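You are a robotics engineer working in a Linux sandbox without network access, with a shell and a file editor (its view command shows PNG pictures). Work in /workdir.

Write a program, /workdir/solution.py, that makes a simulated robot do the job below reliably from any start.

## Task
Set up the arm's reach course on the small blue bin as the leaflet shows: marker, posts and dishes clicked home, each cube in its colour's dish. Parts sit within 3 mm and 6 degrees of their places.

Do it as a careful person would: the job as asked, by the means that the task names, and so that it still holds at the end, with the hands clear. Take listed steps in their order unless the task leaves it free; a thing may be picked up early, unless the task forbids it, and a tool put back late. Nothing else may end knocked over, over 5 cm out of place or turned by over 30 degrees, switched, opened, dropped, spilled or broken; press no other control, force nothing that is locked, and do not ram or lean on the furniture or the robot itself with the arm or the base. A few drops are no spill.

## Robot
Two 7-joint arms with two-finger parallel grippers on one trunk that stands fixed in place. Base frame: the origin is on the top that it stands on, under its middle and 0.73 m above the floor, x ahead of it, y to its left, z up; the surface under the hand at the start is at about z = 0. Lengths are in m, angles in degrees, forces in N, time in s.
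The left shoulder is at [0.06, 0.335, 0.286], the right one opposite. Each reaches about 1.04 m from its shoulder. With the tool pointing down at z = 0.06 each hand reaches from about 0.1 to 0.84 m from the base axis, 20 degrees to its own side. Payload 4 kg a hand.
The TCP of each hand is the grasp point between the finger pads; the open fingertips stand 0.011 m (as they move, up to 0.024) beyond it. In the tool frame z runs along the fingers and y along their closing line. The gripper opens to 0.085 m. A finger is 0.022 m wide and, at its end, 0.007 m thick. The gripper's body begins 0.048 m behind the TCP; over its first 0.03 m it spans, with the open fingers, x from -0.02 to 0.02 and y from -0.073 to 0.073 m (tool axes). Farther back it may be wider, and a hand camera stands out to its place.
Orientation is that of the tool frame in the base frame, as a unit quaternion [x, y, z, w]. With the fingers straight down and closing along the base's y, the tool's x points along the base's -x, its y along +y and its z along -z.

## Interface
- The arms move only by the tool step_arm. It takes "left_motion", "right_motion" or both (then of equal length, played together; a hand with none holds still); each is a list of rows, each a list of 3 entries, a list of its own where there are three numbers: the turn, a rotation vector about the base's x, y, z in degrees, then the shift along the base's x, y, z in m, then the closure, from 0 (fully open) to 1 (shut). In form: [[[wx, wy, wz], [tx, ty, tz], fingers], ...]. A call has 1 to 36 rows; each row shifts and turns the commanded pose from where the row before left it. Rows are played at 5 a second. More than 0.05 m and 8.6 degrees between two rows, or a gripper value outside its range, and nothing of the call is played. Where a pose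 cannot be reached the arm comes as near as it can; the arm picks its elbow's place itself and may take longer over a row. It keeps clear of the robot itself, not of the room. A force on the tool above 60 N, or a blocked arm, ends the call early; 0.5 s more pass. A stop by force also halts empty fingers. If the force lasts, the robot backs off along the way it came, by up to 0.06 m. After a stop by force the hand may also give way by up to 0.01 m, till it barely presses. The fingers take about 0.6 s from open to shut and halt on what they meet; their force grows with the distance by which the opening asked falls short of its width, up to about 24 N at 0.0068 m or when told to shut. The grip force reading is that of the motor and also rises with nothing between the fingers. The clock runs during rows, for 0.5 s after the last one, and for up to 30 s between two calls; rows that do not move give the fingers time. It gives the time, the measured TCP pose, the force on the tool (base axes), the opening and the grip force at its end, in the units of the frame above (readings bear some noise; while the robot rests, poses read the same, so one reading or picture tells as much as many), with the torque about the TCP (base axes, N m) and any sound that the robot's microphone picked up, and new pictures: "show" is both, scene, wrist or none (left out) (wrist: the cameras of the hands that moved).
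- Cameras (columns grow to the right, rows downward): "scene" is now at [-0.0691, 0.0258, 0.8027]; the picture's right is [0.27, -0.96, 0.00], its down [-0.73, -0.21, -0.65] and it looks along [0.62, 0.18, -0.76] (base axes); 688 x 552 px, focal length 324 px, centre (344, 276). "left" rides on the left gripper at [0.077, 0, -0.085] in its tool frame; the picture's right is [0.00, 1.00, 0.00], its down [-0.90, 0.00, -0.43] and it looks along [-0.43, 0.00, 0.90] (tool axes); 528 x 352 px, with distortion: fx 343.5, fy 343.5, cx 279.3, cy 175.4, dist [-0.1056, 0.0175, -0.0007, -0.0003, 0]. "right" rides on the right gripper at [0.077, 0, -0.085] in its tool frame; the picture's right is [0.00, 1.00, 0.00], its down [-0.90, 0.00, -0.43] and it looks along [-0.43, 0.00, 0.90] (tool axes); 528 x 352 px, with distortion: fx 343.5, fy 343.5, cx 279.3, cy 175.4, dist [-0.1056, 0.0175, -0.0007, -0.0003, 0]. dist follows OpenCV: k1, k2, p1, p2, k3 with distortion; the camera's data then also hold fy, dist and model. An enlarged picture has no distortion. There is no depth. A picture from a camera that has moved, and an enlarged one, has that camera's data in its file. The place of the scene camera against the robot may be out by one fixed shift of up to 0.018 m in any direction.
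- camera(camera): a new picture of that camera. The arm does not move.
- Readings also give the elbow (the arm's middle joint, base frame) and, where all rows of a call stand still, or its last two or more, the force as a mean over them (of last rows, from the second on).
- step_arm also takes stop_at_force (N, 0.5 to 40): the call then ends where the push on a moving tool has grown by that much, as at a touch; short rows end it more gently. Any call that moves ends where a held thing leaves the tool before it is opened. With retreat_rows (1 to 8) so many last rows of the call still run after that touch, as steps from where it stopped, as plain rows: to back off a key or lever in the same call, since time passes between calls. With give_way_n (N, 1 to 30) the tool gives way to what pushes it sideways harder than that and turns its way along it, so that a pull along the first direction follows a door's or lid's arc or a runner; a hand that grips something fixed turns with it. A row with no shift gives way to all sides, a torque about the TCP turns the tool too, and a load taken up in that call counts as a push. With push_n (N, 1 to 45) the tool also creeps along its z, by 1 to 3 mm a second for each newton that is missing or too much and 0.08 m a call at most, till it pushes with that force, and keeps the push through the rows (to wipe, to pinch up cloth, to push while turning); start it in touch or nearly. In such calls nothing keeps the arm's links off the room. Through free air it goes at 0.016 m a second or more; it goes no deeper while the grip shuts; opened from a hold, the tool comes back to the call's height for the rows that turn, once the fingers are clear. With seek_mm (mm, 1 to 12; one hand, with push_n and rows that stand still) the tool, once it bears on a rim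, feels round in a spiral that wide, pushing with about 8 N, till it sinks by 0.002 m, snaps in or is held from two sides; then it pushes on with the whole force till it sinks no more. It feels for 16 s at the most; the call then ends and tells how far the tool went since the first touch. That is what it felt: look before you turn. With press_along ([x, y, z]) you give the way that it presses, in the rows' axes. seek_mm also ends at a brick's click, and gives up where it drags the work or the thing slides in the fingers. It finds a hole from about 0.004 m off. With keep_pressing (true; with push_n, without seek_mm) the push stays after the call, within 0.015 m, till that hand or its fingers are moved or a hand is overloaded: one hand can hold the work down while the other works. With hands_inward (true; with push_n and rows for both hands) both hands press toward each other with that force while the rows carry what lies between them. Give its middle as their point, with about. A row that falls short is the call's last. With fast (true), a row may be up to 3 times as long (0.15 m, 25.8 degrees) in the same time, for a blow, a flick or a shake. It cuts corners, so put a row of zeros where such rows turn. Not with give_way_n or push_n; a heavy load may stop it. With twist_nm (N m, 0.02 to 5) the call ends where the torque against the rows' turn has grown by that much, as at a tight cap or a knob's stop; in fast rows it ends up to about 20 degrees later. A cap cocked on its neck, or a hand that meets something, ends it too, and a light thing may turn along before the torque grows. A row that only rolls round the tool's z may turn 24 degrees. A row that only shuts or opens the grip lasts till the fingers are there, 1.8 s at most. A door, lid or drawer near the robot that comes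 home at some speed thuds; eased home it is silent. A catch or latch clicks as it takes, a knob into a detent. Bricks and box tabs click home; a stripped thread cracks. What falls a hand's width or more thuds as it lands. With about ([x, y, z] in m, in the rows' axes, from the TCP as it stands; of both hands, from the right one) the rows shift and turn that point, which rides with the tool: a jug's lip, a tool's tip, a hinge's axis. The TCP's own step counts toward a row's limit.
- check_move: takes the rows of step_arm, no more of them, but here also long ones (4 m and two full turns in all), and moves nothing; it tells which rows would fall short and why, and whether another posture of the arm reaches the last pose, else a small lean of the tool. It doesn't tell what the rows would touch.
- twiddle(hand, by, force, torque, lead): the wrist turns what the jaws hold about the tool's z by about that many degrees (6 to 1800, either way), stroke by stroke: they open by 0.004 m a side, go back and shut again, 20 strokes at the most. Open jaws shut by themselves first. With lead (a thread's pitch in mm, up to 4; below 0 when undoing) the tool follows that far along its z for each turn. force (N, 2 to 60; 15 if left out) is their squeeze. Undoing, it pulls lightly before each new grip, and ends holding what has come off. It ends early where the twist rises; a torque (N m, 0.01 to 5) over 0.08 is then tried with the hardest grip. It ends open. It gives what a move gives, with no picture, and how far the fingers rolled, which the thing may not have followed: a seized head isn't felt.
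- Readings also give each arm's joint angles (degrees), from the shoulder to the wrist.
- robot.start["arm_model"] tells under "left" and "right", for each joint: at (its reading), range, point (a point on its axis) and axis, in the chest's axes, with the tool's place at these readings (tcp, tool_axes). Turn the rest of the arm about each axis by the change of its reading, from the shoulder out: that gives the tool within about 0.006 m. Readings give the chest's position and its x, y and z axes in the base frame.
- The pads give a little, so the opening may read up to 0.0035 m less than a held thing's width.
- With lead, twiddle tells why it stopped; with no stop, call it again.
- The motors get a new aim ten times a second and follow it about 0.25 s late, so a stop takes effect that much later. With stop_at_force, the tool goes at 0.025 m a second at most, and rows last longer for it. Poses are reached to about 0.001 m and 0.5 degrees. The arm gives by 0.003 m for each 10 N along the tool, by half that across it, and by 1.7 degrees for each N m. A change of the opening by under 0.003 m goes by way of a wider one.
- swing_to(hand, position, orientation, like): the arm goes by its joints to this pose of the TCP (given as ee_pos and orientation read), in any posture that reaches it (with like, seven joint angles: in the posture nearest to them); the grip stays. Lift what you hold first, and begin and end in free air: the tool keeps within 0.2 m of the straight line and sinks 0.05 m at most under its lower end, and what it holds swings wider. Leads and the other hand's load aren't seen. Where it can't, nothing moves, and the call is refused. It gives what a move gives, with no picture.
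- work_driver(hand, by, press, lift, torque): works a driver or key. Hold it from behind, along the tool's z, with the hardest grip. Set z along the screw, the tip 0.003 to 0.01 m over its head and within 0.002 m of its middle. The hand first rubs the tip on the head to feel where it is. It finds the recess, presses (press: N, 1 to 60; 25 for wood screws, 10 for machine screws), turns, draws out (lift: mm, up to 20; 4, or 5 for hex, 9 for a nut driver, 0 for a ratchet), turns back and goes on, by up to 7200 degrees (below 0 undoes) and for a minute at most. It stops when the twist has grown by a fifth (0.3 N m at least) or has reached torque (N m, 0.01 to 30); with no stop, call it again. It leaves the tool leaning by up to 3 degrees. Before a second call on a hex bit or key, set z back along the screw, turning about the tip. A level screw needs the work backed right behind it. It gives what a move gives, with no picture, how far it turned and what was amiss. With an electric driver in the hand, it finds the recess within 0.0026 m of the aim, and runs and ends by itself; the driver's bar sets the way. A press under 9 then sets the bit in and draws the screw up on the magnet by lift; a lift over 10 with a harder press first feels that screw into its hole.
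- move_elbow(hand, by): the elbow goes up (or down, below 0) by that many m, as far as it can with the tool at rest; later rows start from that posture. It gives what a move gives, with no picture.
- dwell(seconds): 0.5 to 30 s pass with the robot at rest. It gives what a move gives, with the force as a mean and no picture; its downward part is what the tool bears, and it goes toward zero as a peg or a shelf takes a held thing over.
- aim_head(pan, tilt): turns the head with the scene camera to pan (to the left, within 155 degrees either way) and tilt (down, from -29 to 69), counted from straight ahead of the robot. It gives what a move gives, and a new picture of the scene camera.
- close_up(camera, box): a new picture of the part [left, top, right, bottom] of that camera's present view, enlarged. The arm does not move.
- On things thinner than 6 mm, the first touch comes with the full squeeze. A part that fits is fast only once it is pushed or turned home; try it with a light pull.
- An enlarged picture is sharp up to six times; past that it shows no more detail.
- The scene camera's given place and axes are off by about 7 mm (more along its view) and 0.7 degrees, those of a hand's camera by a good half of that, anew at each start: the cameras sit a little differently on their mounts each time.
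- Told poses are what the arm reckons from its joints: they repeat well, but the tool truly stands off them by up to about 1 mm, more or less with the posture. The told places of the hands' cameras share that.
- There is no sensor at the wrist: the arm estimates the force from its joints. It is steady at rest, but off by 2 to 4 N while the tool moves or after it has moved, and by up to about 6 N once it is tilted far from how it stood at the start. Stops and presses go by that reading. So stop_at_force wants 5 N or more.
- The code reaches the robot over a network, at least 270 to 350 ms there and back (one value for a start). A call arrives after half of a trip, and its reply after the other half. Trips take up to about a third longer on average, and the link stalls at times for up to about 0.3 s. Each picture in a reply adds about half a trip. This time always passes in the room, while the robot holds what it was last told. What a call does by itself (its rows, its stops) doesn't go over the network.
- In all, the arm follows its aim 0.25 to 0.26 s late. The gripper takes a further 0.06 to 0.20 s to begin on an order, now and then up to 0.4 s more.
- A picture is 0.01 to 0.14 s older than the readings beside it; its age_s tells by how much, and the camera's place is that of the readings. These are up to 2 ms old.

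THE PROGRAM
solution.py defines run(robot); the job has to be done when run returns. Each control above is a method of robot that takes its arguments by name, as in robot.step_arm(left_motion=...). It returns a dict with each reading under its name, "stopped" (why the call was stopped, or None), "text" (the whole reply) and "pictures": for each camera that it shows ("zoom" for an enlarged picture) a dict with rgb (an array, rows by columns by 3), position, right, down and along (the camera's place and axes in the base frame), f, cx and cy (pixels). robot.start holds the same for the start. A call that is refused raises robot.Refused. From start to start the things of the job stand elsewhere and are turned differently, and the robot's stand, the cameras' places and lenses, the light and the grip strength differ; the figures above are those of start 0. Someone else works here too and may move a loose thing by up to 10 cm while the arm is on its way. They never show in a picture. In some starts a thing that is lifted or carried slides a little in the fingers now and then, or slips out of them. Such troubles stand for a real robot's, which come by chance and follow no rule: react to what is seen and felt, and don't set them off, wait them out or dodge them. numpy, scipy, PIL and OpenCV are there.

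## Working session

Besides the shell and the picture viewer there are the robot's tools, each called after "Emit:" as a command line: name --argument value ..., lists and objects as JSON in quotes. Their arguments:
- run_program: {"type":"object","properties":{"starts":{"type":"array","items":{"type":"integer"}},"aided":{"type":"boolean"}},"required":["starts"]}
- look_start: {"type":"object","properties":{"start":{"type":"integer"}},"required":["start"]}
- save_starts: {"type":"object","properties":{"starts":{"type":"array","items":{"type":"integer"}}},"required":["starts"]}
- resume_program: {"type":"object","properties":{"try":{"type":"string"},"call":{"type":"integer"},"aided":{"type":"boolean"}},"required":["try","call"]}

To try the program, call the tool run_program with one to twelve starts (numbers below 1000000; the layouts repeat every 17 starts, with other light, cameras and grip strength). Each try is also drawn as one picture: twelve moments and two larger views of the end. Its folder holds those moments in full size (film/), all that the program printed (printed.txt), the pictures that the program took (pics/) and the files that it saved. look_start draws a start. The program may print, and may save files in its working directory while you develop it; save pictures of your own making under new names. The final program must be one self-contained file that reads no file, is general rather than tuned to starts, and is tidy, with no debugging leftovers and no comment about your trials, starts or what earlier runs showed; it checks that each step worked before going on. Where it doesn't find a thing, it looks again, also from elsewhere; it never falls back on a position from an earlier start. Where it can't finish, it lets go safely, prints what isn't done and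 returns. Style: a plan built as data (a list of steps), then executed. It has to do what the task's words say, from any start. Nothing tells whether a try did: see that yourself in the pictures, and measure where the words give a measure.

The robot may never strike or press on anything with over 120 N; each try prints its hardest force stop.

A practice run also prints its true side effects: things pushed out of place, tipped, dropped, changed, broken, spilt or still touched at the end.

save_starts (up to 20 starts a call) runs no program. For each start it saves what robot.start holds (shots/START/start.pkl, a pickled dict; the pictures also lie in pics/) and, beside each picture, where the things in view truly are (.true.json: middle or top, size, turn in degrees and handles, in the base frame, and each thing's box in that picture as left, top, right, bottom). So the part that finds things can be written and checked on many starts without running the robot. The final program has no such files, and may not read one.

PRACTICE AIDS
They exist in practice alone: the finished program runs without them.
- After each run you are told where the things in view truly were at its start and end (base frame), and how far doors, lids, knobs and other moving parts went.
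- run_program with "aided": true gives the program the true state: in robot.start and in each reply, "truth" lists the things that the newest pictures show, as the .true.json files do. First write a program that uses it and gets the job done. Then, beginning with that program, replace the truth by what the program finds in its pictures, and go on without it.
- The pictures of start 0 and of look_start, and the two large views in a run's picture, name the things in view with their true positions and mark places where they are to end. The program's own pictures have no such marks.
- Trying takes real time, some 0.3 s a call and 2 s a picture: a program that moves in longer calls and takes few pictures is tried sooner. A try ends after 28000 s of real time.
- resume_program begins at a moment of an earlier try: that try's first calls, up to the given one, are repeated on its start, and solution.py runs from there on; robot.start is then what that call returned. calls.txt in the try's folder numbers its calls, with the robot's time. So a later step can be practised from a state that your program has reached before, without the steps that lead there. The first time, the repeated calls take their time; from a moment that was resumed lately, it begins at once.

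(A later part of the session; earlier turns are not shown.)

```bash
cd /workdir; cat src/30_plan.py
```

```text
# ---------------------------------------------------------------- planning

class Arm:
    """One arm's kinematics, from the model that the robot tells, and the mount of its camera."""

    def __init__(self, start, side):
        model = start["arm_model"][side]
        axes, origin = np.array(start["chest axes"]).T, np.array(start["chest position"])
        self.side = side
        self.mount = np.zeros(7)
        self.calibrated = False
        self.other_arm = None
        self.casts = []
        self.grip_middles = [0.0]
        self.told = np.radians(model["at"])
        self.limits = np.radians(model["range"]).T
        self.points = np.array(model["point"]) @ axes.T + origin
        self.axes = unit(np.array(model["axis"]) @ axes.T)
        self.tool = make_pose(Rotation.from_matrix(axes @ np.array(model["tool_axes"]).T).as_matrix(),
                              axes @ model["tcp"] + origin)
        tool, points, axes = (values[0] for values in self.forward(np.zeros((1, 7))))
        self.signs = np.sign(axes[:, 1] + axes[:, 2])
        self.stretched = tool[:3, :3]
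        self.shoulder = np.append(points[0, :2], points[1, 2])
        self.upper, self.fore, self.hand = np.diff([*points[1::2, 2], tool[2, 3]])
        outward = np.sign(self.shoulder[1])
        self.parking = make_pose(turn("z", np.radians(-120 * outward)) @ TOOL_DOWN, (0.24, 0.62 * outward, 0.40))
        self.parked = self.inverse(self.parking[None])[0]

    def forward(self, joints):
        """Tool poses, points on the joints and the joints' axes for rows of joint angles."""
        rotation, shift = np.tile(np.eye(3), (len(joints), 1, 1)), np.zeros((len(joints), 3))
        points, axes = [], []
        for point, axis, angle in zip(self.points, self.axes, (joints - self.told).T):
            points.append(rotation @ point + shift)
            axes.append(rotation @ axis)
            rotation = rotation @ Rotation.from_rotvec(angle[:, None] * axis).as_matrix()
            shift = points[-1] - rotation @ point
        return make_pose(rotation, shift) @ self.tool, np.stack(points, 1), np.stack(axes, 1)

    def inverse(self, tools):
        """Joint angles with the elbow up for rows of tool poses, and the room (radians) left to the limits."""
        aims = tools[:, :3, 3].copy()
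        for _ in range(3):
            reach = aims - self.hand * tools[:, :3, 2] - self.shoulder
            bend = np.arccos(np.clip(((reach ** 2).sum(1) - self.upper ** 2 - self.fore ** 2)
                                     / (2 * self.upper * self.fore), -1, 1))
            pan = np.arctan2(reach[:, 1], reach[:, 0])
            lift = (np.arctan2(np.hypot(reach[:, 0], reach[:, 1]), reach[:, 2])
                    - np.arctan2(self.fore * np.sin(bend), self.upper + self.fore * np.cos(bend)))
            wrist = (turn("z", pan) @ turn("y", lift + bend)).swapaxes(1, 2) @ tools[:, :3, :3] @ self.stretched.T
            pitch = np.arccos(np.clip(wrist[:, 2, 2], -1, 1))
            joints = self.signs * np.stack([pan, lift, 0 * pan, bend, np.arctan2(wrist[:, 1, 2], wrist[:, 0, 2]),
                                            pitch, np.arctan2(wrist[:, 2, 1], -wrist[:, 2, 0])], 1)
            misses = tools[:, :3, 3] - self.forward(joints)[0][:, :3, 3]
            aims += misses
        room = np.minimum(joints - self.limits[0], self.limits[1] - joints).min(1)
        room = np.minimum.reduce([room, pitch - np.radians(12), bend - np.radians(12)])
        return joints, np.where(np.linalg.norm(misses, axis=1) < 0.008, room, -1)

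    def balls(self, joints, hand, tools=None):
        """Centres (a set for each row of joints) and radii of the hand's balls, then of the arm's."""
        found, points, _ = self.forward(joints)
        shoulder, elbow, wrist = (points[:, None, k] for k in (1, 3, 5))
        shares = np.linspace(0.4, 1, 5)[:, None], np.linspace(0.15, 1, 7)[:, None]
        centres = [to_world(found if tools is None else tools, hand[:, :3]),
                   shoulder + shares[0] * (elbow - shoulder), elbow + shares[1] * (wrist - elbow)]
        return np.concatenate(centres, 1), np.concatenate([hand[:, 3], [0.05] * 4, [0.07], [0.05] * 6, [0.06]])


def finger_reach(opening):
    """How far the fingertips stand beyond the TCP."""
    return np.sqrt(0.057 ** 2 - (opening / 2 - 0.0051) ** 2) - 0.032


def both_sides(balls):
    balls = np.array(balls, float)
    return np.concatenate([balls, balls[balls[:, 1] > 0] * (1, -1, 1, 1)])


def finger_balls(opening):
    """Balls (x, y, z, radius in the tool frame) that cover the fingers."""
    half, tip = opening / 2, finger_reach(opening)
    pads = [(x, half + 0.0035, tip - back, 0.0037) for x in (-0.0075, 0, 0.0075) for back in (0.0035, 0.015, 0.028)]
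    return both_sides(pads + [(0, half + 0.008, tip - back, 0.007) for back in (0.014, 0.027)])


def body_balls(opening):
    """Balls that cover the rest of the hand and its cameras."""
    half, tip = opening / 2, finger_reach(opening)
    links = [(x, half + 0.008, tip - 0.044, 0.011) for x in (-0.006, 0.006)]
    links += list(np.linspace((0, half + 0.024, tip - 0.05, 0.012), (0, 0.060, -0.08, 0.014), 4))
    palm = [(0, 0.015, -0.068, 0.021), (0, 0.025, -0.09, 0.022), (-0.042, 0, -0.095, 0.019), (-0.042, 0, -0.112, 0.019)]
    stem = [(0, 0, z, 0.043) for z in np.linspace(-0.125, -0.265, 5)]
    cameras = [(0.081, 0, -0.098, 0.024), (0.055, 0, -0.112, 0.012), (0.062, 0, -0.155, 0.023), (0.062, 0.03, -0.155, 0.023)]
    return both_sides(links + palm + stem + cameras)


def hand_hulls(opening):
    """Sets of corners (tool frame) around the pads, knuckles and links, which the hand's camera can't see past."""
    half, tip = opening / 2, finger_reach(opening)
    pad = [(half + out, tip - back) for out in (0, 0.008) for back in (0.0005, 0.038)]
    knuckle = [(half + out, tip - back) for out, back in ((0.007, 0.012), (0.016, 0.019), (0.021, 0.04), (0.002, 0.038),
                                                          (0.001, 0.06), (0.02, 0.06))]
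    link = [(half + 0.010, tip - 0.042), (half + 0.028, tip - 0.042), (0.075, -0.075), (half + 0.005, tip - 0.07)]
    return [np.array([(x, side * y, z) for x in (-FINGER_HALF, FINGER_HALF) for y, z in corners])
            for corners in (pad, knuckle, link) for side in (-1, 1)]


def load_balls(part, grip):
    """Small balls on a held part; grip is its pose in the tool frame."""
    points = to_world(grip, part.shape.edges(np.array([1.0, 0, 0]))[0][::3])
    return np.concatenate([points, np.full(points.shape[:-1] + (1,), 0.002)], -1)


def clearance(obstacles, centres, radii, fingers=0):
    """The least gap beyond the margins for each set of balls, and the same but for fingers near a floor."""
    least = roomy = np.full(centres.shape[:-2], np.inf)
    for item in obstacles:
        gaps = item.shape.distance(to_local(item.pose, centres)) - radii - item.margin
        least = np.minimum(least, gaps.min(-1))
        roomy = np.minimum(roomy, gaps[..., fingers * item.floor:].min(-1))
    return least, roomy


class Router:
    """Finds postures that lead clear of everything from start to goal. Barred lists (from, to) pairs to leave out."""

    def __init__(self, arm, obstacles, hand, start, goal, barred=()):
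        self.arm, self.obstacles, self.hand, self.barred = arm, obstacles + [LOW_AIR], hand, barred
        self.ends = np.array([start, goal])
        self.tools = arm.forward(self.ends)[0]
        self.slack = self.gaps(self.ends) - 0.002
        self.limits = arm.limits + [[0.05], [-0.05]]

    def route(self):
        """The route over postures near the straight way, or else through a narrow passage; None if there is none."""
        raised, room = self.arm.inverse(np.concatenate([shifted(self.tools, UP * z) for z in (0.04, 0.08, 0.15, 0.25)]))
        lifted = [np.linspace(*self.ends, 7) - np.eye(7)[1] * angle for angle in (0.15, 0.3, 0.5)]
        scattered = np.repeat(lifted[1], 12, 0) + RANDOM.normal(0, 0.3, (84, 7))
        nodes = np.clip(np.concatenate([raised[room > 0.05], *lifted, scattered]), *self.limits)
        route = self.shortest(nodes[self.free(nodes)])
        return self.passage() if route is None else route

    def gaps(self, joints):
        return clearance(self.obstacles, *self.arm.balls(joints, self.hand))[0]

    def free(self, joints):
        """Whether postures keep their distance from everything. Near the route's ends, less will do."""
        away = cdist(self.arm.forward(joints)[0][:, :3, 3], self.tools[:, :3, 3])
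        return self.gaps(joints) >= np.minimum((self.slack + 0.2 * away).min(1), 0.02)

    def clear(self, first, second):
        return (not any(np.abs(np.array(pair) - [first, second]).max() < 0.05 for pair in self.barred)
                and self.free(np.linspace(first, second, int(3 + np.abs(second - first).sum() / 0.03))).all())

    def shortest(self, nodes):
        """The shortest clear route over some of the nodes, or None."""
        nodes = np.concatenate([self.ends, nodes])
        places = self.arm.forward(nodes)[0][:, :3, 3]
        lengths = (0.3 + cdist(nodes, nodes, "chebyshev") + 0.15 * cdist(nodes, nodes, "cityblock")
                   + 3 * cdist(places, places))
        checked = {}
        while len(checked) < 200:
            before = dijkstra(lengths, indices=0, return_predecessors=True)[1]
            if before[1] < 0:
                break
            route = [1]
            while route[0] != 0:
                route.insert(0, before[route[0]])
            for leg in zip(route, route[1:]):
                checked[leg] = checked.get(leg) or self.clear(*nodes[list(leg)])
                if not checked[leg]:
                    lengths[leg] = np.inf
                    break
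            else:
                return nodes[route]
        return None

    def passage(self):
        """Grows a tree of free postures from each end till they meet. Gives the route through them, or None."""
        trees = [[[end]] for end in self.ends]
        for side in (0, 1) * 125:
            own, other = (np.array([branch[-1] for branch in trees[k]]) for k in (side, 1 - side))
            joining = np.argsort(cdist(other, own).min(1) + RANDOM.uniform(0, 0.5, len(other)))[:3]
            around = RANDOM.choice(np.concatenate([own, other]), 9) + RANDOM.normal(0, (1, 1, 0, 1, 1, 1, 0.5), (9, 7))
            aims = np.concatenate([other[joining], np.clip(around, *self.limits)])
            roots = cdist(aims, own).argmin(1)
            shares = np.minimum(1, 0.9 / (np.abs(aims - own[roots]).sum(1, keepdims=True) + 1e-9))
            lines = np.linspace(own[roots], own[roots] + shares * (aims - own[roots]), 21, axis=1)[:, 1:]
            counts = self.free(lines.reshape(-1, 7)).reshape(len(aims), -1).cumprod(1).sum(1)
            for k, (root, line, count) in enumerate(zip(roots, lines, counts)):
                if k < len(joining) and count == len(line) and shares[k] == 1:
                    return self.shortened((trees[side][root] + trees[1 - side][joining[k]][::-1])[::1 - 2 * side])
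                if count > 2:
                    trees[side].append(trees[side][root] + [line[count - 2]])
        return None

    def shortened(self, route):
        """The route without the postures that can be skipped."""
        kept = [0]
        while kept[-1] < len(route) - 1:
            skips = (k for k in range(len(route) - 1, kept[-1] + 1, -1) if self.clear(route[kept[-1]], route[k]))
            kept.append(next(skips, kept[-1] + 1))
        return np.array(route)[kept]


def approach(tools):
    """The way out from tool poses: up by LIFT, then back along the fingers to the hover pose.

    Near the table, where nothing sits in a hole, the way up slants back too, which clears the bin's sloping wall.
    """
    up = LIFT * np.array([0, 0.5, 1, 1, 1, 1])[:, None]
    back = BACK / 3 * np.array([0, 0, 0, 1, 2, 3])[:, None]
    tools = tools[..., None, :, :]
    slant = 0.4 * ramp(tools[..., 2, 3:], 0.028, 0.020) * tools[..., :3, 2] * (1, 1, 0)
    return shifted(tools, up * (UP - slant) - back * tools[..., :3, 2])


def serving_costs(arm, world, part, tools, grips, jaws, leeway=0.0):
    """How awkward it is to take or leave the part at each tool pose; infinite where it can't be done."""
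    ways = approach(tools)
    count = ways.shape[1]
    joints, room = arm.inverse(ways.reshape(-1, 4, 4))
    joints, room = joints.reshape(-1, count, 7), room.reshape(-1, count).min(1)
    usable = (room > 0.06 - 25 * leeway) & (np.ptp(joints, axis=1).max(1) < 0.9)
    costs = np.full(len(tools), np.inf)
    if usable.any():
        ways, grips, obstacles = ways[usable], grips[usable], world.obstacles(arm, without=part)
        fingers = np.concatenate([finger_balls(jaws.shut), finger_balls(jaws.open)])
        hand = np.concatenate([fingers, body_balls(jaws.open)])
        balls = arm.balls(joints[usable].reshape(-1, 7), hand, ways.reshape(-1, 4, 4))
        least, roomy = (gaps.reshape(-1, count).min(1) for gaps in clearance(obstacles, *balls, len(fingers)))
        load = to_world(ways @ grips[:, None], load_balls(part, np.eye(4))[:, :3])
        resting = clearance([item for item in obstacles if not item.floor], load[:, 0], 0.001)[0]
        carried = clearance(obstacles, load[:, 2:], 0.001)[0].min(1) - np.minimum(resting, 0) if jaws != SHUT else 1
        middles = to_world(ways[:, 0] @ grips, part.shape.middle[None])[:, 0]
        blind = sum(hidden(obstacles, middles, to_world(ways[:, k], CAMERA_PLACE[None])[:, 0]) for k in (2, -1))
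        costs[usable] = np.where((least > -leeway) & (carried > -4 * leeway),
                                 2.5 * ramp(roomy, 0.018, 0) ** 2 + ramp(carried, 0.008, 0) + 2.0 * blind
                                 + ramp(room[usable], 0.35, 0.06), np.inf)
    return costs, joints[:, -1]


def spun(part, pose):
    """The poses that look the same as this one and keep the y axis, along which the fingers close, level."""
    poses = pose @ make_pose(turn("z", part.shape.spins))
    return poses[np.abs(poses[:, 2, 1]) < 0.3]


# Pick and place are tool poses; grip is the part's pose in the tool frame. Jaws tells the fingers' opening
# on the part and on the way to it.
Move = namedtuple("Move", "cost arm pick grip jaws place")
Jaws = namedtuple("Jaws", "shut open")
SHUT = Jaws(0, 0)


def jaws_for(width, spare=LET_GO):
    return Jaws(width, min(width + spare, FULL_OPENING))


def off_floor(tools, floor, opening, reach, least=0.0):
    """The tool poses, raised till the fingertips' corners clear the floor, and by least in any case."""
    corners = [(x, side * opening / 2, reach) for x in (-FINGER_HALF, FINGER_HALF) for side in (-1, 1)]
    short = floor + 0.002 - to_world(tools, corners)[..., 2].min(-1)
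    return shifted(tools, np.maximum(short, least)[..., None] * UP)


def contact(shape, grips, reach):
    """How much of a part's body lies between the pads, as a share of what makes a full grip."""
    x, _, z = np.moveaxis(to_world(grips, np.linspace(shape.low, shape.high, 40)[:, None] * UP), -1, 0)
    padded = (np.abs(x) < FINGER_HALF) & (z < reach) & (z > reach - 0.037)
    return padded.mean(-1) * (shape.high - shape.low) / min(shape.high - shape.low, 0.016)


def best_picks(arm, world, part, joints, tools, grips, costs, jaws, leeway=0.0):
    """From each column of a table of tool poses, the cheapest that clears the part and its surroundings."""
    hand = np.concatenate([finger_balls(jaws.open) + (0, 0, 0, 0.005 - leeway), body_balls(jaws.open)])
    free = (part.shape.distance(to_world(np.linalg.inv(grips), hand[:, :3])) - hand[:, 3]).min(-1)
    tried = np.isfinite(costs) & (free > -0.003) & (tilt_of(tools) > 179 - STEEPEST)
    costs = np.where(tried, costs + 0.8 * np.radians(180 - tilt_of(tools)) ** 2, np.inf)
    for failed in part.failed_picks:
        alike = np.einsum("...ij,ij->...j", tools[..., :3, :3], failed[:3, :3])
        costs += 2.0 * (np.abs(alike[..., 1]) > 0.85) + 2.0 * (alike.sum(-1) > 2.5)
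    if tried.any():
        serving, postures = serving_costs(arm, world, part, tools[tried], grips[tried], jaws, leeway)
        costs[tried] += serving + 0.25 * np.abs(postures - joints).max(1) + 0.1 * np.abs(postures[:, 6])
    return [Move(costs[best, k], arm, tools[best, k], grips[best, k], jaws, None)
            for k, best in enumerate(costs.argmin(0)) if costs[best, k] < np.inf]


def square_picks(arm, world, part, joints, pose):
    """For each style and each lean of the tool against the part, the best way to take it at a pose."""
    shape, reach, bases = part.shape, finger_reach(part.width), spun(part, pose)[:, None]
    leans = np.radians(np.arange(-180, 180, 10))
    rotations = TOOL_DOWN @ turn("y", leans)
    lowest = {"dish": 0.005, "cube": 0.011}.get(part.kind, max(PEG + 0.004, shape.height - 0.046))
    heights = np.where(np.cos(leans) > 0.2, lowest + 0.010 * np.cos(leans) + FINGER_HALF * np.abs(np.sin(leans)),
                       shape.middle[2])
    usual = bases @ make_pose(rotations, heights[:, None] * UP - (reach - 0.010) * rotations[:, :, 2])
    for spare, higher in STYLES if len(bases) else ():
        tools = off_floor(usual, world.floor(to_world(pose, shape.middle)), part.width + spare, reach, higher)
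        grips = np.linalg.inv(tools) @ bases
        held = contact(shape, grips, reach)
        costs = 2 * ramp(held, 1, 0.5) + 8 * np.abs(bases[..., 2, 1]) + 1.2 * (leans - 0.1) ** 2 + 200 * higher
        costs = np.where(held > 0.5, costs, np.inf)
        yield from best_picks(arm, world, part, joints, tools, grips, costs, jaws_for(part.width, spare))


def end_picks(arm, world, part, joints, pose):
    """Ways to take a short lying post by its ends. They need no room at its sides."""
    length = part.shape.height
    if part.kind != "post" or abs(pose[2, 2]) > 0.2 or length > FULL_OPENING - 0.006:
        return []
    leans, offsets = np.meshgrid(np.radians(np.arange(-60, 61, 5)), np.linspace(-0.008, 0.008, 5))
    yaws = np.arctan2(pose[1, 2], pose[0, 2]) + np.radians([90, -90])
    rotations = np.concatenate(turn("z", yaws)[:, None, None] @ TOOL_DOWN @ turn("y", leans))
    offsets = np.tile(offsets, (2, 1))
    middle, reach = to_world(pose, length / 2 * UP), finger_reach(length)
    places = middle + offsets[..., None] * rotations[..., 0] - (reach - 0.005) * rotations[..., 2]
    tools = off_floor(make_pose(rotations, places), world.floor(middle), length, reach)
    return best_picks(arm, world, part, joints, tools, np.linalg.inv(tools) @ pose, 100 * np.abs(offsets),
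                      jaws_for(length, 0.012), leeway=0.002)


def rough_picks(arm, world, part, joints, pose):
    """Ways to get a piece of the part's body between the fingers, however it is turned against them."""
    shape, reach = part.shape, finger_reach(part.width)
    extents = np.array([np.pi, 1.05, 0.5, 0.008, (shape.high - shape.low) / 2 * (part.kind == "post")])
    for spare in (spare for spare in ROUGH_SPARES if part.width + spare <= FULL_OPENING):
        yaws, leans, rolls, offsets, alongs = RANDOM.uniform(-1, 1, (5, 250, 12)) * extents[:, None, None]
        rotations = turn("z", yaws) @ TOOL_DOWN @ turn("y", leans) @ turn("x", rolls)
        middles = to_world(pose, shape.middle + alongs[..., None] * UP)
        places = middles + offsets[..., None] * rotations[..., 0] - (reach - 0.004) * rotations[..., 2]
        tools = off_floor(make_pose(rotations, places), world.floor(middles), part.width + spare, reach)
        grips = np.linalg.inv(tools) @ pose
        held = contact(shape, grips, reach)
        costs = (3 * ramp(held, 1, 0.3) + 3 * np.abs(rolls) + 100 * np.abs(offsets) + 30 * np.abs(alongs)
                 + 3 * np.abs(grips[..., 1, 2]) + 60 * spare)
        yield from best_picks(arm, world, part, joints, tools, grips, np.where(held > 0.3, costs, np.inf),
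                              jaws_for(part.width, spare), leeway=0.001)


def shoves(arm, world, part, joints, pose):
    """Ways to push the part along the level with shut fingers. A lying post is pushed lengthwise or rolled."""
    middle, reach = to_world(pose, part.shape.middle), finger_reach(0)
    outline, floor = to_world(pose, part.shape.edges(UP)[0]), world.floor(middle)
    walls = [item for item in world.things(without=part) if not item.floor or item.shape is world.holder.shape]
    bearings = np.radians(np.arange(0, 360, 90 if part.kind == "post" and abs(pose[2, 2]) < 0.5 else 30))
    for way in turn("z", np.arctan2(pose[1, 2], pose[0, 2]) + bearings)[:, :, 0]:
        for length in (0.03, 0.07):
            path = np.linspace(0, length, 8)[:, None] * way
            gaps = gap(walls, outline + path[:, None]).min(1)
            if gaps.min() < min(gaps[0], 0) - 0.004 or not world.on_known_table(middle + path[-1]):
                break
            yaws, leans, rolls = RANDOM.uniform(-1, 1, (3, 300, 1)) * np.array([np.pi, 1.05, 0.6])[:, None, None]
            rotations = turn("z", yaws) @ TOOL_DOWN @ turn("y", leans) @ turn("x", rolls)
            behind = middle + (((outline - middle) @ way).min() - 0.016) * way
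            tools = off_floor(make_pose(rotations, behind - (reach - 0.002) * rotations[..., 2]), floor, 0.014, reach)
            grips, costs, travel = np.linalg.inv(tools) @ pose, 3 * np.abs(rolls), (length + 0.008) * way
            for share in (1, 0.33, 0.67):
                left = np.isfinite(costs)
                if left.any():
                    further = shifted(tools[left], share * travel)
                    costs[left] += serving_costs(arm, world, part, further, grips[left], SHUT, 0.001)[0] / 3
            for move in best_picks(arm, world, part, joints, tools, grips, costs, SHUT, leeway=0.001):
                yield move._replace(place=shifted(move.pick, travel))


def place_options(move, world, part, goals):
    """The move, completed for each of the goals that it can serve. The cheapest come first."""
    tools = goals @ np.linalg.inv(move.grip)
    tools = tools[tilt_of(tools) > 179 - STEEPEST]
    if not len(tools):
        return []
    grips = np.broadcast_to(move.grip, tools.shape)
    costs, postures = serving_costs(move.arm, world, part, tools, grips, jaws_for(move.jaws.shut))
    costs += 0.2 * np.abs(postures - move.arm.inverse(move.pick[None])[0]).max(1)
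    return [move._replace(cost=move.cost + costs[k], place=tools[k]) for k in np.argsort(costs) if costs[k] < np.inf]


def direct_move(picks, world, part):
    """The cheapest of the picks that can take the part straight to its place and keep that in view, or None."""
    best = None
    for pick in picks:
        if best is not None and pick.cost > best.cost:
            break
        if -45 < np.degrees(np.arctan2(pick.grip[0, 2], -pick.grip[2, 2])) < 65:
            for move in place_options(pick, world, part, spun(part, world.landing(part)))[:1]:
                best = move if best is None or move.cost < best.cost else best
    return best


def side_moves(picks, world, part, rotations):
    """Moves that set the part down on a free spot of the table in one of the orientations, turned any way.

    The more upright it ends, the earlier the move comes.
    """
    if not picks:
        return []
    cells = table_cells(world)
    cells = cells[world.on_known_table(cells)]
    room = gap(world.things(without=part), cells + 0.015 * UP)
    costs = 3 * ramp(room, 0.10, 0.04) + 4 * np.linalg.norm(cells - picks[0].pick[:3, 3], axis=1)
    spots = []
    for k in np.argsort(costs):
        if room[k] > 0.04 and len(spots) < 4 and all(np.linalg.norm(cells[k] - other) > 0.07 for other in spots):
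            spots.append(cells[k])
    rotations = [turn("z", yaw) @ rotation for yaw in np.radians(np.arange(0, 360, 30)) for rotation in rotations]
    goals = np.reshape([resting_pose(part.shape, rotation, cell) for cell in spots for rotation in rotations], (-1, 4, 4))
    moves = [move for pick in picks[:36] for move in place_options(pick, world, part, goals)[:3]]
    return sorted(moves, key=lambda move: move.cost + tilt_of(move.place @ move.grip) / 12)


def set_down_rotations(part, most=180):
    """The orientations, tilted by less than most, in which a part may be set down. A dish on edge falls on its hub."""
    tilts = {"cube": [0], "dish": [0, 47, -47, 75, -75, 90, -90]}.get(part.kind, [0, 90, -90])
    return turn("y", np.radians([tilt for tilt in tilts if abs(tilt) < max(most, 1)]))


def can_carry(move, world, part):
    """Whether there is a route for the held part from the pick to the place."""
    hand = np.concatenate([finger_balls(move.jaws.shut), body_balls(move.jaws.shut), load_balls(part, move.grip)])
    ends = move.arm.inverse(approach(np.array([move.pick, move.place]))[:, -1])[0]
    return Router(move.arm, world.obstacles(move.arm, without=part), hand, *ends).route() is not None


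def table_cells(world):
    """Points 3 cm apart on what is level around the plate."""
    x, y = np.mgrid[-0.6:0.6:0.03, -0.6:0.6:0.03].reshape(2, -1)
    cells = to_world(world.plate, np.column_stack([x, y, 0 * x])[np.hypot(x, y) < 0.6])
    cells[:, 2] = world.floor(cells)
    return cells


def best_view(arm, world, hand, joints, target, distance, points, weights, earlier, facing):
    """The tool pose whose camera looks at target and sees the most weight of the points from the front, or None.

    It keeps to small moves, or, with earlier views given, to turns unlike theirs.
    """
    sides = [(0, 0)] + list(itertools.product(np.radians(np.arange(0, 360, 45)), np.radians([18, 36])))
    rolls = turn("z", np.radians(np.arange(0, 360, 30)))
    obstacles, covers = world.obstacles(arm), world.fixtures()
    best, best_worth = None, 0
    for bearing, lean in sides:
        rotations = turn("z", bearing) @ turn("y", lean) @ TOOL_DOWN @ rolls @ turn("x", np.radians(-7))
        eye = target + distance * turn("z", bearing) @ turn("y", lean) @ UP
        tools = make_pose(rotations, eye) @ np.linalg.inv(make_pose(CAMERA_AXES, CAMERA_PLACE))
        postures, room = arm.inverse(tools)
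        usable = (room > 0.1) & (clearance(obstacles, *arm.balls(postures, hand, tools))[0] > 0.015)
        if not usable.any():
            continue
        x, y, depth = np.moveaxis((points - eye) @ rotations, -1, 0)
        shown = (np.abs(x) < 0.68 * depth) & (np.abs(y) < 0.45 * depth) & ((y < 0.17 * depth) | (np.abs(x) < 0.28 * depth))
        seen = (shown & (depth < 0.6) & ~hidden(covers, points, eye)) @ weights / weights.sum()
        worth = seen * (unit(eye - target) @ facing) * (1 - 0.06 * np.abs(postures - joints).max(1))
        if len(earlier):
            alike = np.einsum("nij,mij->nm", tools[:, :3, :3], np.array(earlier)[:, :3, :3]).max(1)
            worth = seen * (0.2 + np.arccos(np.clip((alike - 1) / 2, 0, 1)))
        if (worth * usable).max() > best_worth:
            best, best_worth = tools[(worth * usable).argmax()], (worth * usable).max()
    return best
```

```bash
cd /workdir; cat src/20_see.py
```

```text
# ---------------------------------------------------------------- seeing

def sample(image, pixels):
    """The image's values at pixel places of any shape."""
    flat = np.float32(pixels).reshape(-1, 2)
    padded = np.resize(flat, (-(-len(flat) // 1024), 1024, 2))
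    values = cv2.remap(image, padded, None, cv2.INTER_LINEAR, borderMode=cv2.BORDER_REPLICATE)
    return values.reshape((-1,) + image.shape[2:])[:len(flat)].reshape(pixels.shape[:-1] + image.shape[2:])


def blur(image, sigma):
    """Gaussian blur; a wide one is done at a smaller size."""
    if sigma < 8:
        return cv2.GaussianBlur(image, (0, 0), sigma)
    small = cv2.resize(image, None, fx=3 / sigma, fy=3 / sigma, interpolation=cv2.INTER_AREA)
    return cv2.resize(cv2.GaussianBlur(small, (0, 0), 3), image.shape[1::-1], interpolation=cv2.INTER_LINEAR)


def peaks(image, apart, least, most):
    """The (column, row) of the highest local maxima, the highest first."""
    size = int(apart) * 2 + 1
    rows, columns = np.nonzero((image >= cv2.dilate(image, np.ones((size, size)))) & (image > least))
    found = []
    for k in np.argsort(-image[rows, columns])[:50 * most]:
        if all(np.hypot(columns[k] - column, rows[k] - row) > apart for column, row in found):
            found.append((columns[k], rows[k]))
    return np.array(found[:most], int).reshape(-1, 2)


def grey_balance(rgb):
    """The colour cast, from the nearly grey pixels."""
    pixels = rgb[::3, ::3].reshape(-1, 3) + 4.0
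    top = pixels.max(1)
    grey = pixels[(pixels.min(1) > 0.72 * top) & (top > 55) & (top < 245)]
    return np.median(grey / grey.mean(1, keepdims=True), 0) if len(grey) > 200 else np.ones(3)


def hue_gap(hue, colour):
    return np.abs((hue - colour.hue + 180) % 360 - 180)


def likeness(hsv, colour):
    """How much each pixel looks like the colour, from 0 to 1."""
    hue, saturation, value = np.moveaxis(hsv, -1, 0)
    return (ramp(hue_gap(hue, colour), 1.5 * colour.tolerance, 0.6 * colour.tolerance) * ramp(value, 14, 26)
            * ramp(saturation, colour.faint, colour.full) * ramp(saturation, colour.strong + 0.1, colour.strong))


class View:
    """A picture and its camera. Mount is the camera's offset from its told pose: shift, turn and the arm's sag."""

    def __init__(self, picture, mount=np.zeros(7), cast=None):
        self.cast = grey_balance(picture["rgb"]) if cast is None else cast
        self.rgb = np.float32((picture["rgb"] + 4.0) / self.cast)
        self.size = np.array(self.rgb.shape[1::-1])
        self.focal = picture["f"]
        self.centre = np.array([picture["cx"], picture["cy"]])
        self.lens = np.array(picture.get("dist", np.zeros(5)), float)
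        self.told = make_pose(np.stack([picture[k] for k in ("right", "down", "along")], 1), picture["position"])
        self.hsv = cv2.cvtColor(blur(self.rgb, 0.7), cv2.COLOR_RGB2HSV)
        self.glare = blur(np.float32(picture["rgb"].max(2) > 242), 0.7)
        self.free = np.ones(self.rgb.shape[:2], np.float32)
        self.set_mount(mount)

    def set_mount(self, mount):
        offset = make_pose(Rotation.from_rotvec(mount[3:6]).as_matrix(), mount[:3])
        self.camera = shifted(self.told @ offset, -mount[6] * UP)
        self.eye = self.camera[:3, 3]

    def project(self, points):
        x, y, depth = np.moveaxis(to_local(self.camera, points), -1, 0)
        depth = np.maximum(depth, 1e-3)
        x, y = x / depth, y / depth
        k1, k2, p1, p2 = self.lens[:4]
        square = np.minimum(x * x + y * y, 2.5)
        radial = 1 + square * (k1 + k2 * square)
        return np.stack([x * radial + 2 * p1 * x * y + p2 * (square + 2 * x * x),
                         y * radial + 2 * p2 * x * y + p1 * (square + 2 * y * y)], -1) * self.focal + self.centre

    def on_level(self, pixels, height):
        """Where the pixels' rays meet a level plane."""
        flat = (np.reshape(pixels, (-1, 1, 2)) - self.centre) / self.focal
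        flat = cv2.undistortPoints(flat, np.eye(3), self.lens)[:, 0]
        rays = np.column_stack([flat, np.ones(len(flat))]) @ self.camera[:3, :3].T
        points = self.eye + rays * ((height - self.eye[2]) / np.minimum(rays[:, 2], -1e-3))[:, None]
        return points.reshape(np.shape(pixels)[:-1] + (3,))

    def cover(self, points):
        """Marks the pixels as blocked that lie within the hull of the points."""
        cv2.fillConvexPoly(self.free, cv2.convexHull(np.int32(self.project(points).round())), 0)

    def shows(self, pixels, border=2):
        return ((pixels >= border) & (pixels <= self.size - 1 - border)).all(-1) & (sample(self.free, pixels) > 0.5)

    def scale(self, point):
        """Pixels for each m at a point."""
        return self.focal / max(to_local(self.camera, point)[2], 0.05)

    def mask(self, colour, scale):
        """Where the colour shows. White is what outshines its surroundings; glare takes on the colour beside it."""
        if colour is not WHITE:
            like = np.float32(likeness(self.hsv, colour))
            return np.maximum(like, self.glare * (0.3 + 0.7 * ramp(blur(like, 0.006 * scale), 0.02, 0.12)))
        _, saturation, value = np.moveaxis(self.hsv, -1, 0)
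        shrink = min(1.0, 400 / scale)
        small = cv2.resize(np.uint8(np.minimum(value, 255)), None, fx=shrink, fy=shrink, interpolation=cv2.INTER_AREA)
        around = cv2.resize(cv2.medianBlur(small, int(0.04 * scale * shrink) * 2 + 1), value.shape[::-1]) + 1.0
        white = np.float32(ramp(value / around, 1.03, 1.25) * ramp(saturation, 0.24, 0.13))
        disc = cv2.getStructuringElement(cv2.MORPH_ELLIPSE, (int(0.0045 * scale) * 2 + 1,) * 2)
        return cv2.morphologyEx(white, cv2.MORPH_CLOSE, disc)


def find_rings(view, around, half):
    """The middles of the plate's ringed holes within half (x, y) of a level pose, as pixels of the view."""
    step = max(0.0003, 0.6 / view.scale(around[:3, 3]))
    x, y = np.meshgrid(*(np.arange(-h, h, step) for h in half))
    pixels = view.project(to_world(around, np.stack([x, y, 0 * x], -1)))
    flat = sample(np.ascontiguousarray(view.rgb.min(2)), pixels)
    reach = int(0.0105 / step)
    radius = np.hypot(*np.mgrid[-reach:reach + 1, -reach:reach + 1]) * step
    ring = np.float32(ramp(radius, 0.0050, 0.0060) - 0.7 * ramp(radius, 0.0075, 0.0085))
    match = cv2.matchTemplate(flat, ring, cv2.TM_CCOEFF_NORMED)
    whole = cv2.erode(np.uint8(view.shows(pixels)), np.uint8(radius < 0.009))[reach:-reach, reach:-reach]
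    found = []
    for column, row in peaks(match * whole, 0.015 / step, 0.68, 25):
        patch = match[max(row - 1, 0):row + 2, max(column - 1, 0):column + 2]
        if patch.shape == (3, 3):
            fine = [(line[0] - line[2]) / min(2 * (line[0] - 2 * line[1] + line[2]), -1e-9)
                    for line in (patch[1], patch[:, 1])]
            found.append([*((np.array([column, row]) + np.clip(fine, -1, 1) + reach) * step - half), 0])
    return view.project(to_world(around, np.reshape(found, (-1, 3))))


def find_plate(view, near):
    """The plate's pose from its holes and its stripe, or None."""
    pixels = find_rings(view, level_pose(*near[:2], PLATE_TOP, 0), np.array([0.24, 0.24]))
    if len(pixels) < 7:
        return None
    rings = view.on_level(pixels, PLATE_TOP)
    yellow = likeness(view.hsv, PLASTIC["yellow"])
    best, best_score = None, 0
    for ring, hole in itertools.product(rings[:8], HOLES):
        rotations = turn("z", np.radians(np.arange(0, 360, 2)))
        poses = make_pose(rotations, ring - rotations @ hole)
        misses = np.linalg.norm(to_world(poses, HOLES)[:, :, None] - rings, axis=-1).min(2)
        holes = ramp(misses, 0.012, 0.002).sum(1)
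        striped = sample(yellow, view.project(to_world(poses, STRIPE[4:-4:3]))).mean(1)
        scores = np.where((holes > 6) & (striped > 0.25), holes + 3 * striped, 0)
        if scores.max() > best_score:
            best, best_score = poses[scores.argmax()], scores.max()
    return best


def match_holes(view, plate):
    """The holes (plate frame) that the view shows and their pixels, given the plate's pose within 2 cm."""
    pixels = find_rings(view, plate, np.array([0.080, 0.127]))
    if not len(pixels):
        return HOLES[:0], pixels
    rings = to_local(plate, view.on_level(pixels, plate[2, 3]))
    holes = HOLES[cdist(rings, HOLES).argmin(1)]
    offsets = rings - holes
    agree = np.linalg.norm(offsets - np.median(offsets, 0), axis=1) < 0.006
    return holes[agree], pixels[agree]


def adjust(sightings, plate, with_mount=False):
    """Fits the plate's pose to (view, holes, pixels) sightings, and the camera's mount too if asked."""
    start = np.concatenate([plate[:2, 3], [yaw_of(plate)], np.zeros(7 * with_mount)])
    leeway = np.array([1, 1, 0.05] + [0.01] * 3 + [0.02] * 3 + [0.0003] if with_mount else [1, 1, 0.01])

    def misses(values):
        pose, found = level_pose(*values[:2], PLATE_TOP, values[2]), []
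        for view, holes, pixels in sightings:
            if with_mount:
                view.set_mount(values[3:])
            found.append((view.project(to_world(pose, holes)) - pixels).ravel())
        return np.concatenate(found)

    def misfit(values):
        errors = misses(values) / 0.4
        return np.concatenate([(values - start) / leeway, errors / (1 + errors ** 2 / 4) ** 0.25])

    values = least_squares(misfit, start, x_scale=0.001).x
    return level_pose(*values[:2], PLATE_TOP, values[2]), values[3:], np.median(np.abs(misses(values)))


def find_leaflet(view):
    """The leaflet's pose and a score, from its three black drawings of the plate."""
    drawings = [(-0.133, 0.194, -0.21), (0.001, 0.062, -0.21), (0.136, 0.067, 0.0)]
    inner = [(x, y, 0) for x in (-0.018, 0, 0.018) for y in (-0.024, -0.008, 0.012, 0.032)]
    outer = [(x, y, 0) for x in (-0.041, 0.041) for y in (-0.034, -0.012, 0.010, 0.034)]
    dark, bright = (Easel.on_sheet([to_world(level_pose(x, y, 0, lean), spots)[:, :2] for x, y, lean in drawings])
                    for spots in (inner, outer))
    light = np.log(view.rgb.mean(2))
    smooth = blur(light, 1.5)

    def score(values):
        poses = level_pose(values[:, 0], values[:, 1], 0, values[:, 2])
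        total = 0
        for inside, outside in zip(dark, bright):
            pixels = view.project(to_world(poses, np.concatenate([inside, outside])))
            shade = sample(smooth, pixels)
            low, high = shade[:, :len(inside)], shade[:, len(inside):]
            contrast = high.mean(1) - low.mean(1) - high.std(1) - 0.5 * low.std(1)
            total = total + np.tanh(np.maximum(contrast, 0)) * view.shows(pixels).all(1)
        return total * (((view.eye - poses[:, :3, 3]) * poses[:, :3, 1]).sum(1) < 0)

    size = 0.022 * view.focal / 0.5
    yaws = np.radians(np.arange(0, 360, 4))
    guesses = [np.zeros((1, 3))]
    for pixel in peaks(blur(light, 2 * size) - blur(light, 0.6 * size), size, 0.08, 25):
        for middle in dark.mean(1):
            places = view.on_level(pixel, middle[2]) - turn("z", yaws) @ middle
            guesses.append(np.column_stack([places[:, :2], yaws]))
    guesses = np.concatenate(guesses)
    random = np.random.default_rng(0)
    for spread in (0.012, 0.008, 0.005, 0.003, 0.002):
        kept = guesses[np.argsort(-score(guesses))[:25]]
        guesses = np.concatenate([kept] + [kept + random.normal(0, spread, kept.shape) * (1, 1, 6) for _ in range(60)])
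    scores = score(guesses)
    x, y, yaw = guesses[scores.argmax()]
    return level_pose(x, y, 0, yaw), scores.max()


# Score tells how well the shape fits; alone, how surely it is this part: it shows in full and its colour ends at
# its outline. Tint goes from 0, where it has another part's colour, to 1.
Sighting = namedtuple("Sighting", "pose score alone tint", defaults=(0.0, 0.0, 0.5))
Outline = namedtuple("Outline", "points normals rim")


class Fitter:
    """Fits a part's shape to a view: by its colour's outline first, then by the edges."""

    # Brightness and two colour differences, the latter weighted up since shadows have none.
    CHANNELS = np.float32([[0.33, 0.34, 0.33], [1.2, -1.2, 0], [0.6, 0.6, -1.2]])
    # From coarse to fine: how far to each side of the outline the picture is probed, and the weight of the edges.
    STAGES = ((0.006, 0), (0.004, 0), (0.0025, 0.5), (0.0015, 1), (0.001, 1), (0.0006, 1))

    def __init__(self, view, part, near, obstacles=()):
        self.view, self.part, self.obstacles = view, part, obstacles
        self.scale = view.scale(near)
        self.like = np.float32(view.mask(part.colour, self.scale))
        self.channels = blur(view.rgb @ self.CHANNELS.T, 0.7)
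        self.random = np.random.default_rng(0)

    def outline(self, pose):
        """The visible edge points, their normals in the picture, and which lie on the body's rim."""
        shape, view = self.part.shape, self.view
        eye = to_local(pose, view.eye)
        points, directions, body = shape.edges(eye)
        pixels = view.project(to_world(pose, points))
        along = unit(view.project(to_world(pose, points + 1e-4 * directions)) - pixels)
        normals = along[:, ::-1] * (1, -1)
        normals *= np.where(((pixels - pixels[body].mean(0)) * normals).sum(1) < 0, -1, 1)[:, None]
        beyond = (normals @ pixels[body].T).max(1) - (normals * pixels).sum(1)
        seen = ~hidden([Obstacle(shape, np.eye(4), 0, False)], points, eye, 0.0001) & view.shows(pixels)
        return Outline(points[seen], normals[seen], (body & (beyond < 0.0004 * self.scale))[seen])

    def uncovered(self, pose):
        outline = self.outline(pose)
        if not self.obstacles or not len(outline.points):
            return outline
        clear = ~hidden(self.obstacles, to_world(pose, outline.points), self.view.eye, 0.0015)
        return Outline(*(values[clear] for values in outline))

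    def contrast(self, pixels, normals, step):
        ahead, behind = (sample(self.channels, pixels + sign * step * normals) for sign in (1, -1))
        return np.linalg.norm(ahead - behind, axis=-1) / (ahead[..., 0] + behind[..., 0] + 30) * 2

    def colour_step(self, pixels, outline, step):
        """The mean likeness just inside the body's rim, and just outside it."""
        pixels, normals = pixels[..., outline.rim, :], outline.normals[outline.rim]
        inward = min(step, 0.6 * self.part.shape.radius * self.scale)
        return [sample(self.like, pixels + np.multiply.outer(np.array([0.4, 1.0]) * far, normals).reshape(
            (2,) + (1,) * (pixels.ndim - 2) + normals.shape)).mean((0, -1)) for far in (-inward, step)]

    def tint(self, pixels):
        """How clearly the pixels have the part's hue rather than another of the kit. Those in glare don't tell."""
        colour, palette = self.part.colour, (PAPER if self.part.kind == "cube" else PLASTIC).values()
        if colour not in palette:
            return 1.0
        hsv = cv2.cvtColor(sample(self.view.rgb, pixels), cv2.COLOR_RGB2HSV)
        telling = (np.any([likeness(hsv, other) > 0.3 for other in palette], 0)
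                   & (sample(self.view.glare, pixels) < 0.2) & self.view.shows(pixels))
        if not telling.any():
            return 0.5
        off = {other: np.median(hue_gap(hsv[telling][:, 0], other)) for other in palette}
        lead = -off.pop(colour) + min(off.values())
        return 0.5 + np.clip(lead / 20, -0.5, 0.5) * ramp(telling.mean(), 0.005, 0.04)

    def end_marks(self, pose):
        """How clearly the edges show that tell a pegged part's ends apart: its peg and the rings on its top."""
        points, normals, _ = self.uncovered(pose)
        telling = (np.hypot(*points.T[:2]) < self.part.shape.radius - 0.001) & (points[:, 2] <= self.part.shape.high)
        if not telling.any():
            return 0.0
        contrast = self.contrast(self.view.project(to_world(pose, points[telling])), normals[telling], 1)
        return (contrast / (contrast + 0.15)).sum() / (telling.sum() + 3)

    def refit(self, start, spread, **frame):
        """Like fit, but a pose close to start holds unless one farther off is clearly better."""
        close = self.fit(start, np.array(spread) / 3, self.STAGES[3:], **frame)
        far = close if close.score > 0.9 else self.fit(start, spread, self.STAGES, **frame)
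        return far if far.score > close.score + 0.05 else close

    def fit(self, start, spread, stages, axes=np.eye(3), pivot=None):
        """The best pose near start. Spread is how far it may be off: shifts (m), then turns (degrees)."""
        pivot = self.part.shape.middle if pivot is None else pivot
        spread = np.array(spread) * np.repeat([1, np.pi / 180], 3)
        basis = np.diag(spread)[spread > 0]

        def posed(values):
            change = np.atleast_2d(values) @ basis
            rotations = Rotation.from_rotvec(change[:, 3:] @ axes.T).as_matrix() @ start[:3, :3]
            return make_pose(rotations, to_world(start, pivot) + change[:, :3] @ axes.T - rotations @ pivot)

        values, scatter = np.zeros(len(basis)), np.eye(len(basis))
        for step, edge_weight in stages:
            outline = (self.outline if step > 0.003 else self.uncovered)(posed(values)[0])
            if outline.rim.sum() < 8:
                return Sighting(start)
            trials = self.random.multivariate_normal(values, scatter, 70 * len(basis))
            pixels = self.view.project(to_world(posed(trials), outline.points))
            inside, outside = self.colour_step(pixels, outline, max(step, 0.0012) * self.scale + 1)
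            scores = inside - outside
            if edge_weight:
                contrast = self.contrast(pixels, outline.normals, max(0.6 * step * self.scale, 1))
                scores = scores + edge_weight * (contrast / (contrast + 0.15)).mean(1)
            if step == 0.004 and scores.max() < 0.2:
                return Sighting(start)
            best = trials[np.argsort(0.003 * (trials ** 2).sum(1) - scores)[:7 * len(basis)]]
            values, scatter = best.mean(0), 1.3 * np.cov(best.T) + 0.08 * scatter

        for reach in (0.0010, 0.0007, 0.0005):
            outline = self.uncovered(posed(values)[0])
            if outline.rim.sum() < 8:
                return Sighting(start)
            pixels = self.view.project(to_world(posed(np.vstack([values, values + 1e-3 * np.eye(len(basis))])),
                                                outline.points))
            slopes = ((pixels[1:] - pixels[0]) * outline.normals).sum(-1).T / 1e-3
            offsets, strength = self.nearest_edges(pixels[0], outline.normals, reach * self.scale + 1.5)
            noise = 0.0002 * self.scale + 0.3
            change = np.zeros(len(basis))
            for _ in range(5):
                weights = strength / (1 + ((offsets - slopes @ change) / noise) ** 2) / (2 * noise ** 2)
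                change = np.linalg.solve(slopes.T * weights @ slopes + np.eye(len(basis)),
                                         slopes.T * weights @ offsets - values)
            values = values + change
        tolerance = (0.0009 if self.part.kind in ("cube", "holder") else 0.0004) * self.scale + 0.6
        support = np.mean(strength * (np.abs(offsets - slopes @ change) < tolerance))
        pose = posed(values)[0]
        rim, normals = pixels[0][outline.rim], outline.normals[outline.rim]
        middle = self.view.project(to_world(pose, self.part.shape.middle))
        inside = np.mean([sample(self.like, rim + share * (middle - rim)) for share in (0.2, 0.4, 0.65)], 0)
        outside = np.mean([sample(self.like, rim + (far * self.scale + 1.5) * normals) for far in (0.002, 0.005)], 0)
        ending = ramp(outside / (inside.mean() + 1e-6), 0.7, 0.3).mean()
        share = len(outline.points) / max(len(self.outline(pose).points), 1)
        whole = self.view.shows(self.view.project(to_world(pose, self.part.shape.edges(UP)[0]))).mean()
        tint = self.tint(np.linspace(rim, middle[None], 14)[1:-2])
        score = support * ramp(inside.mean(), -0.1, 0.7) * ramp(share * whole, 0.2, 0.5) * ramp(tint, 0.2, 0.45)
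        alone = ramp(share * whole, 0.3, 0.75) * ramp(ending, 0.4, 0.85) * ramp(tint, 0.2, 0.7)
        return Sighting(pose, score, alone, tint)

    def nearest_edges(self, pixels, normals, reach):
        """For each pixel the offset of the clearest edge along its normal, and how clear that is (0 to 1)."""
        steps = np.linspace(-reach, reach, 21)
        probes = pixels[:, None] + steps[:, None] * normals[:, None]
        ahead, behind = (sample(self.channels, probes + sign * normals[:, None]) for sign in (1, -1))
        profile = np.linalg.norm(ahead - behind, axis=-1)
        before, middle, after = profile[:, :-2], profile[:, 1:-1], profile[:, 2:]
        crest = np.sqrt(middle) * (middle >= before) * (middle >= after) * (1 - 0.5 * (steps[1:-1] / reach) ** 2)
        pick = np.arange(len(pixels)), crest.argmax(1)
        fine = (before - after)[pick] / np.minimum(2 * (before - 2 * middle + after)[pick], -1e-6)
        contrast = 2 * middle[pick] / ((ahead + behind)[:, 1:-1, 0][pick] + 30)
        offsets = steps[1:-1][pick[1]] + np.clip(fine, -0.5, 0.5) * (steps[1] - steps[0])
        return offsets, ramp(contrast, 0.03, 0.10) * (crest[pick] > 0)


def resting_pose(shape, rotation, spot):
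    """The pose of a shape that touches the floor in this orientation, with its middle over a spot on it."""
    height = -((shape.edges(UP)[0] - shape.middle) @ rotation[2]).min()
    return make_pose(rotation, spot + height * UP - rotation @ shape.middle)


def tilted(tilts, step):
    """Rotations that tilt a thing by each of the angles toward every side, step apart (degrees)."""
    return [turn("z", np.radians(side)) @ turn("y", np.radians(tilt))
            for tilt in tilts for side in range(0, 360 if tilt % 180 else 1, step)]


def stance_rotations(part, stance):
    """The orientations from which a part is fitted that is "upright", "lying" or "propped" on something."""
    if stance == "lying":
        return tilted(LYING[part.kind], 45)
    if stance == "propped":
        return tilted({"cube": (0, 28), "post": (70, 110)}.get(part.kind, (0, 25, 65, 115, 155, 180)), 45)
    yaws = {"holder": range(0, 180, 15), "cube": range(0, 90, 30)}.get(part.kind, [0])
    return turn("z", np.radians(yaws))


def freedom(part, pose, propped, shifts, angle):
    """The spread and the axes for fitting a loose part. Unless it is propped, it only slides and turns on the level."""
    symmetric = isinstance(part.shape, Round)
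    if propped:
        return dict(spread=(*shifts, angle, angle, 0 if symmetric else angle), axes=pose[:3, :3])
    spins = symmetric and abs(pose[2, 2]) > 0.99
    return dict(spread=(*shifts[:2], 0, 0, 0, 0 if spins else angle), axes=turn("z", yaw_of(pose)))


def colour_patches(fitter, world):
    """The pixels where a part's colour gathers, but for those on the known things of that colour."""
    view, part, colour = fitter.view, fitter.part, fitter.part.name.split()[0]
    size = min(part.shape.radius, 0.02) * fitter.scale
    like = fitter.like * view.free
    pixels = peaks(blur(like, 0.6 * size) - 0.7 * blur(like, 2.0 * size), 1.5 * size, 0.12, 14)
    twins = [to_world(twin.pose, twin.shape.edges(UP)[0]) for twin in world.parts.values()
             if twin is not part and twin.name.startswith(colour) and (twin.home or twin.score > CERTAIN)]
    for twin in twins + [to_world(world.plate, STRIPE)] * (colour == "yellow"):
        outline = cv2.convexHull(np.float32(view.project(twin)))
        pixels = [pixel for pixel in pixels if cv2.pointPolygonTest(outline, np.float32(pixel), True) < -2]
    return pixels


def footings(fitter, world, pixels, stance):
    """The spots on which a part that shows at one of the pixels may rest."""
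    view, part, holder = fitter.view, fitter.part, fitter.part is world.holder
    for pixel, floor in itertools.product(pixels, (0,) if holder else (0, HOLDER_TOP, LID_FLOOR, PLATE_TOP)):
        sunk = PEG * (part.pegged and stance == "upright" and floor in (HOLDER_TOP, PLATE_TOP))
        height = {"upright": part.shape.middle[2] - sunk, "lying": part.shape.radius, "propped": 0.022}[stance]
        middle = view.on_level(pixel, floor + height)
        if ((holder or world.floor(middle) == floor) and np.linalg.norm(middle - world.plate[:3, 3]) < 0.6
                and not hidden(fitter.obstacles, middle, view.eye, 0.006)
                and all(np.linalg.norm(middle - place) > 0.03 for place in part.ruled_out)):
            yield np.append(middle[:2], floor - sunk + 0.005 * (stance == "propped"))


def spot(view, world, part, obstacles):
    """The best sighting of a loose part anywhere in a view, and whether it is propped on something."""
    fitter = Fitter(view, part, view.on_level(view.size / 2, 0.03), obstacles)
    pixels = colour_patches(fitter, world)
    best, best_propped, certain = Sighting(None), False, False
    for stance, trust, tries in (("upright", 1, 5), ("lying", 0.9, 4), ("propped", 0.75, 2 * part.strayed)):
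        propped = stance == "propped"
        spread = ((0.005, 0.04), 8) if part is world.holder else ([0.008 if propped else 0.005] * 3, 20)
        for footing in itertools.islice(footings(fitter, world, pixels, stance), tries):
            if certain or best.score > 0.9 * trust:
                break
            for rotation in stance_rotations(part, stance):
                start = resting_pose(part.shape, rotation, footing)
                seen = fitter.fit(start, stages=Fitter.STAGES, **freedom(part, start, propped, *spread))
                score = seen.score * seen.alone
                if trust * score > best.score:
                    best, best_propped, certain = seen._replace(score=trust * score), propped, score > CERTAIN
    return best, best_propped


def visible_share(view, part, pose, obstacles):
    corners = to_world(pose, part.shape.edges(UP)[0][::3])
    return (view.shows(view.project(corners)) & ~hidden(obstacles, corners, view.eye, 0.002)).mean()


def follow(view, world, part, obstacles):
    """A new sighting of a loose part near its known pose.

    One with a peg may be end for end where it lies, and in a hole or on top of the board where it stands.
    """
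    fitter, floor = Fitter(view, part, part.middle, obstacles), world.floor(part.middle)
    upright = part.pose[2, 2] > 0.9 and not part.propped
    leeway = freedom(part, part.pose, part.propped, [0.004] * 3, 6)
    if upright and floor == PLATE_TOP:
        leeway = dict(spread=(0.002, 0.002, 0.001, 2, 2, 6 * (part.kind == "cube")))
    seen = fitter.refit(part.pose, **leeway)
    if part.pegged and upright and floor in (HOLDER_TOP, PLATE_TOP):
        sight, rise = view.eye - part.middle, np.copysign(PEG, floor - PEG / 2 - part.pose[2, 3])
        other = fitter.refit(shifted(seen.pose, sight * rise / sight[2]), **leeway)
        return other if other.score > seen.score + 0.02 else seen
    if part.pegged and abs(part.pose[2, 2]) < 0.5:
        if fitter.end_marks(part.flipped(seen.pose)) > fitter.end_marks(seen.pose) + 0.02:
            return seen._replace(pose=part.flipped(seen.pose))
    return seen


def seated_fit(view, world, part, obstacles):
    """A sighting of a part at its place, where it can only be off by the play that its seat leaves."""
    start = world.landing(part)
    fitter = Fitter(view, part, start[:3, 3], obstacles)
    if part.pegged:
        return fitter.refit(start, (0.0003, 0.0003, 0, 2.5, 2.5, 0), pivot=PEG * UP)
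    start = shifted(start, np.clip((part.pose - start)[:3, 3], -0.005, 0.005) * (1, 1, 0))
    if part.kind == "dish":
        return fitter.refit(start, (0.002, 0.002, 0, 1.5, 1.5, 0), pivot=PIN * UP)
    flat = fitter.refit(start, (0.002, 0.002, 0, 0, 0, 4))
    perched = flat if flat.score > 0.7 else fitter.refit(shifted(start, 0.003 * UP), (0.004, 0.004, 0.002, 8, 8, 6))
    return perched if perched.score > flat.score + 0.15 else flat


def held_fit(view, part, pose, spread):
    """A sighting of a held part. Spread counts across the fingers' closing line, along it, and upward."""
    axes = turn("z", np.arctan2(-pose[0, 1], pose[1, 1]))
    return Fitter(view, part, to_world(pose, part.shape.middle)).refit(pose, spread, axes=axes)
```

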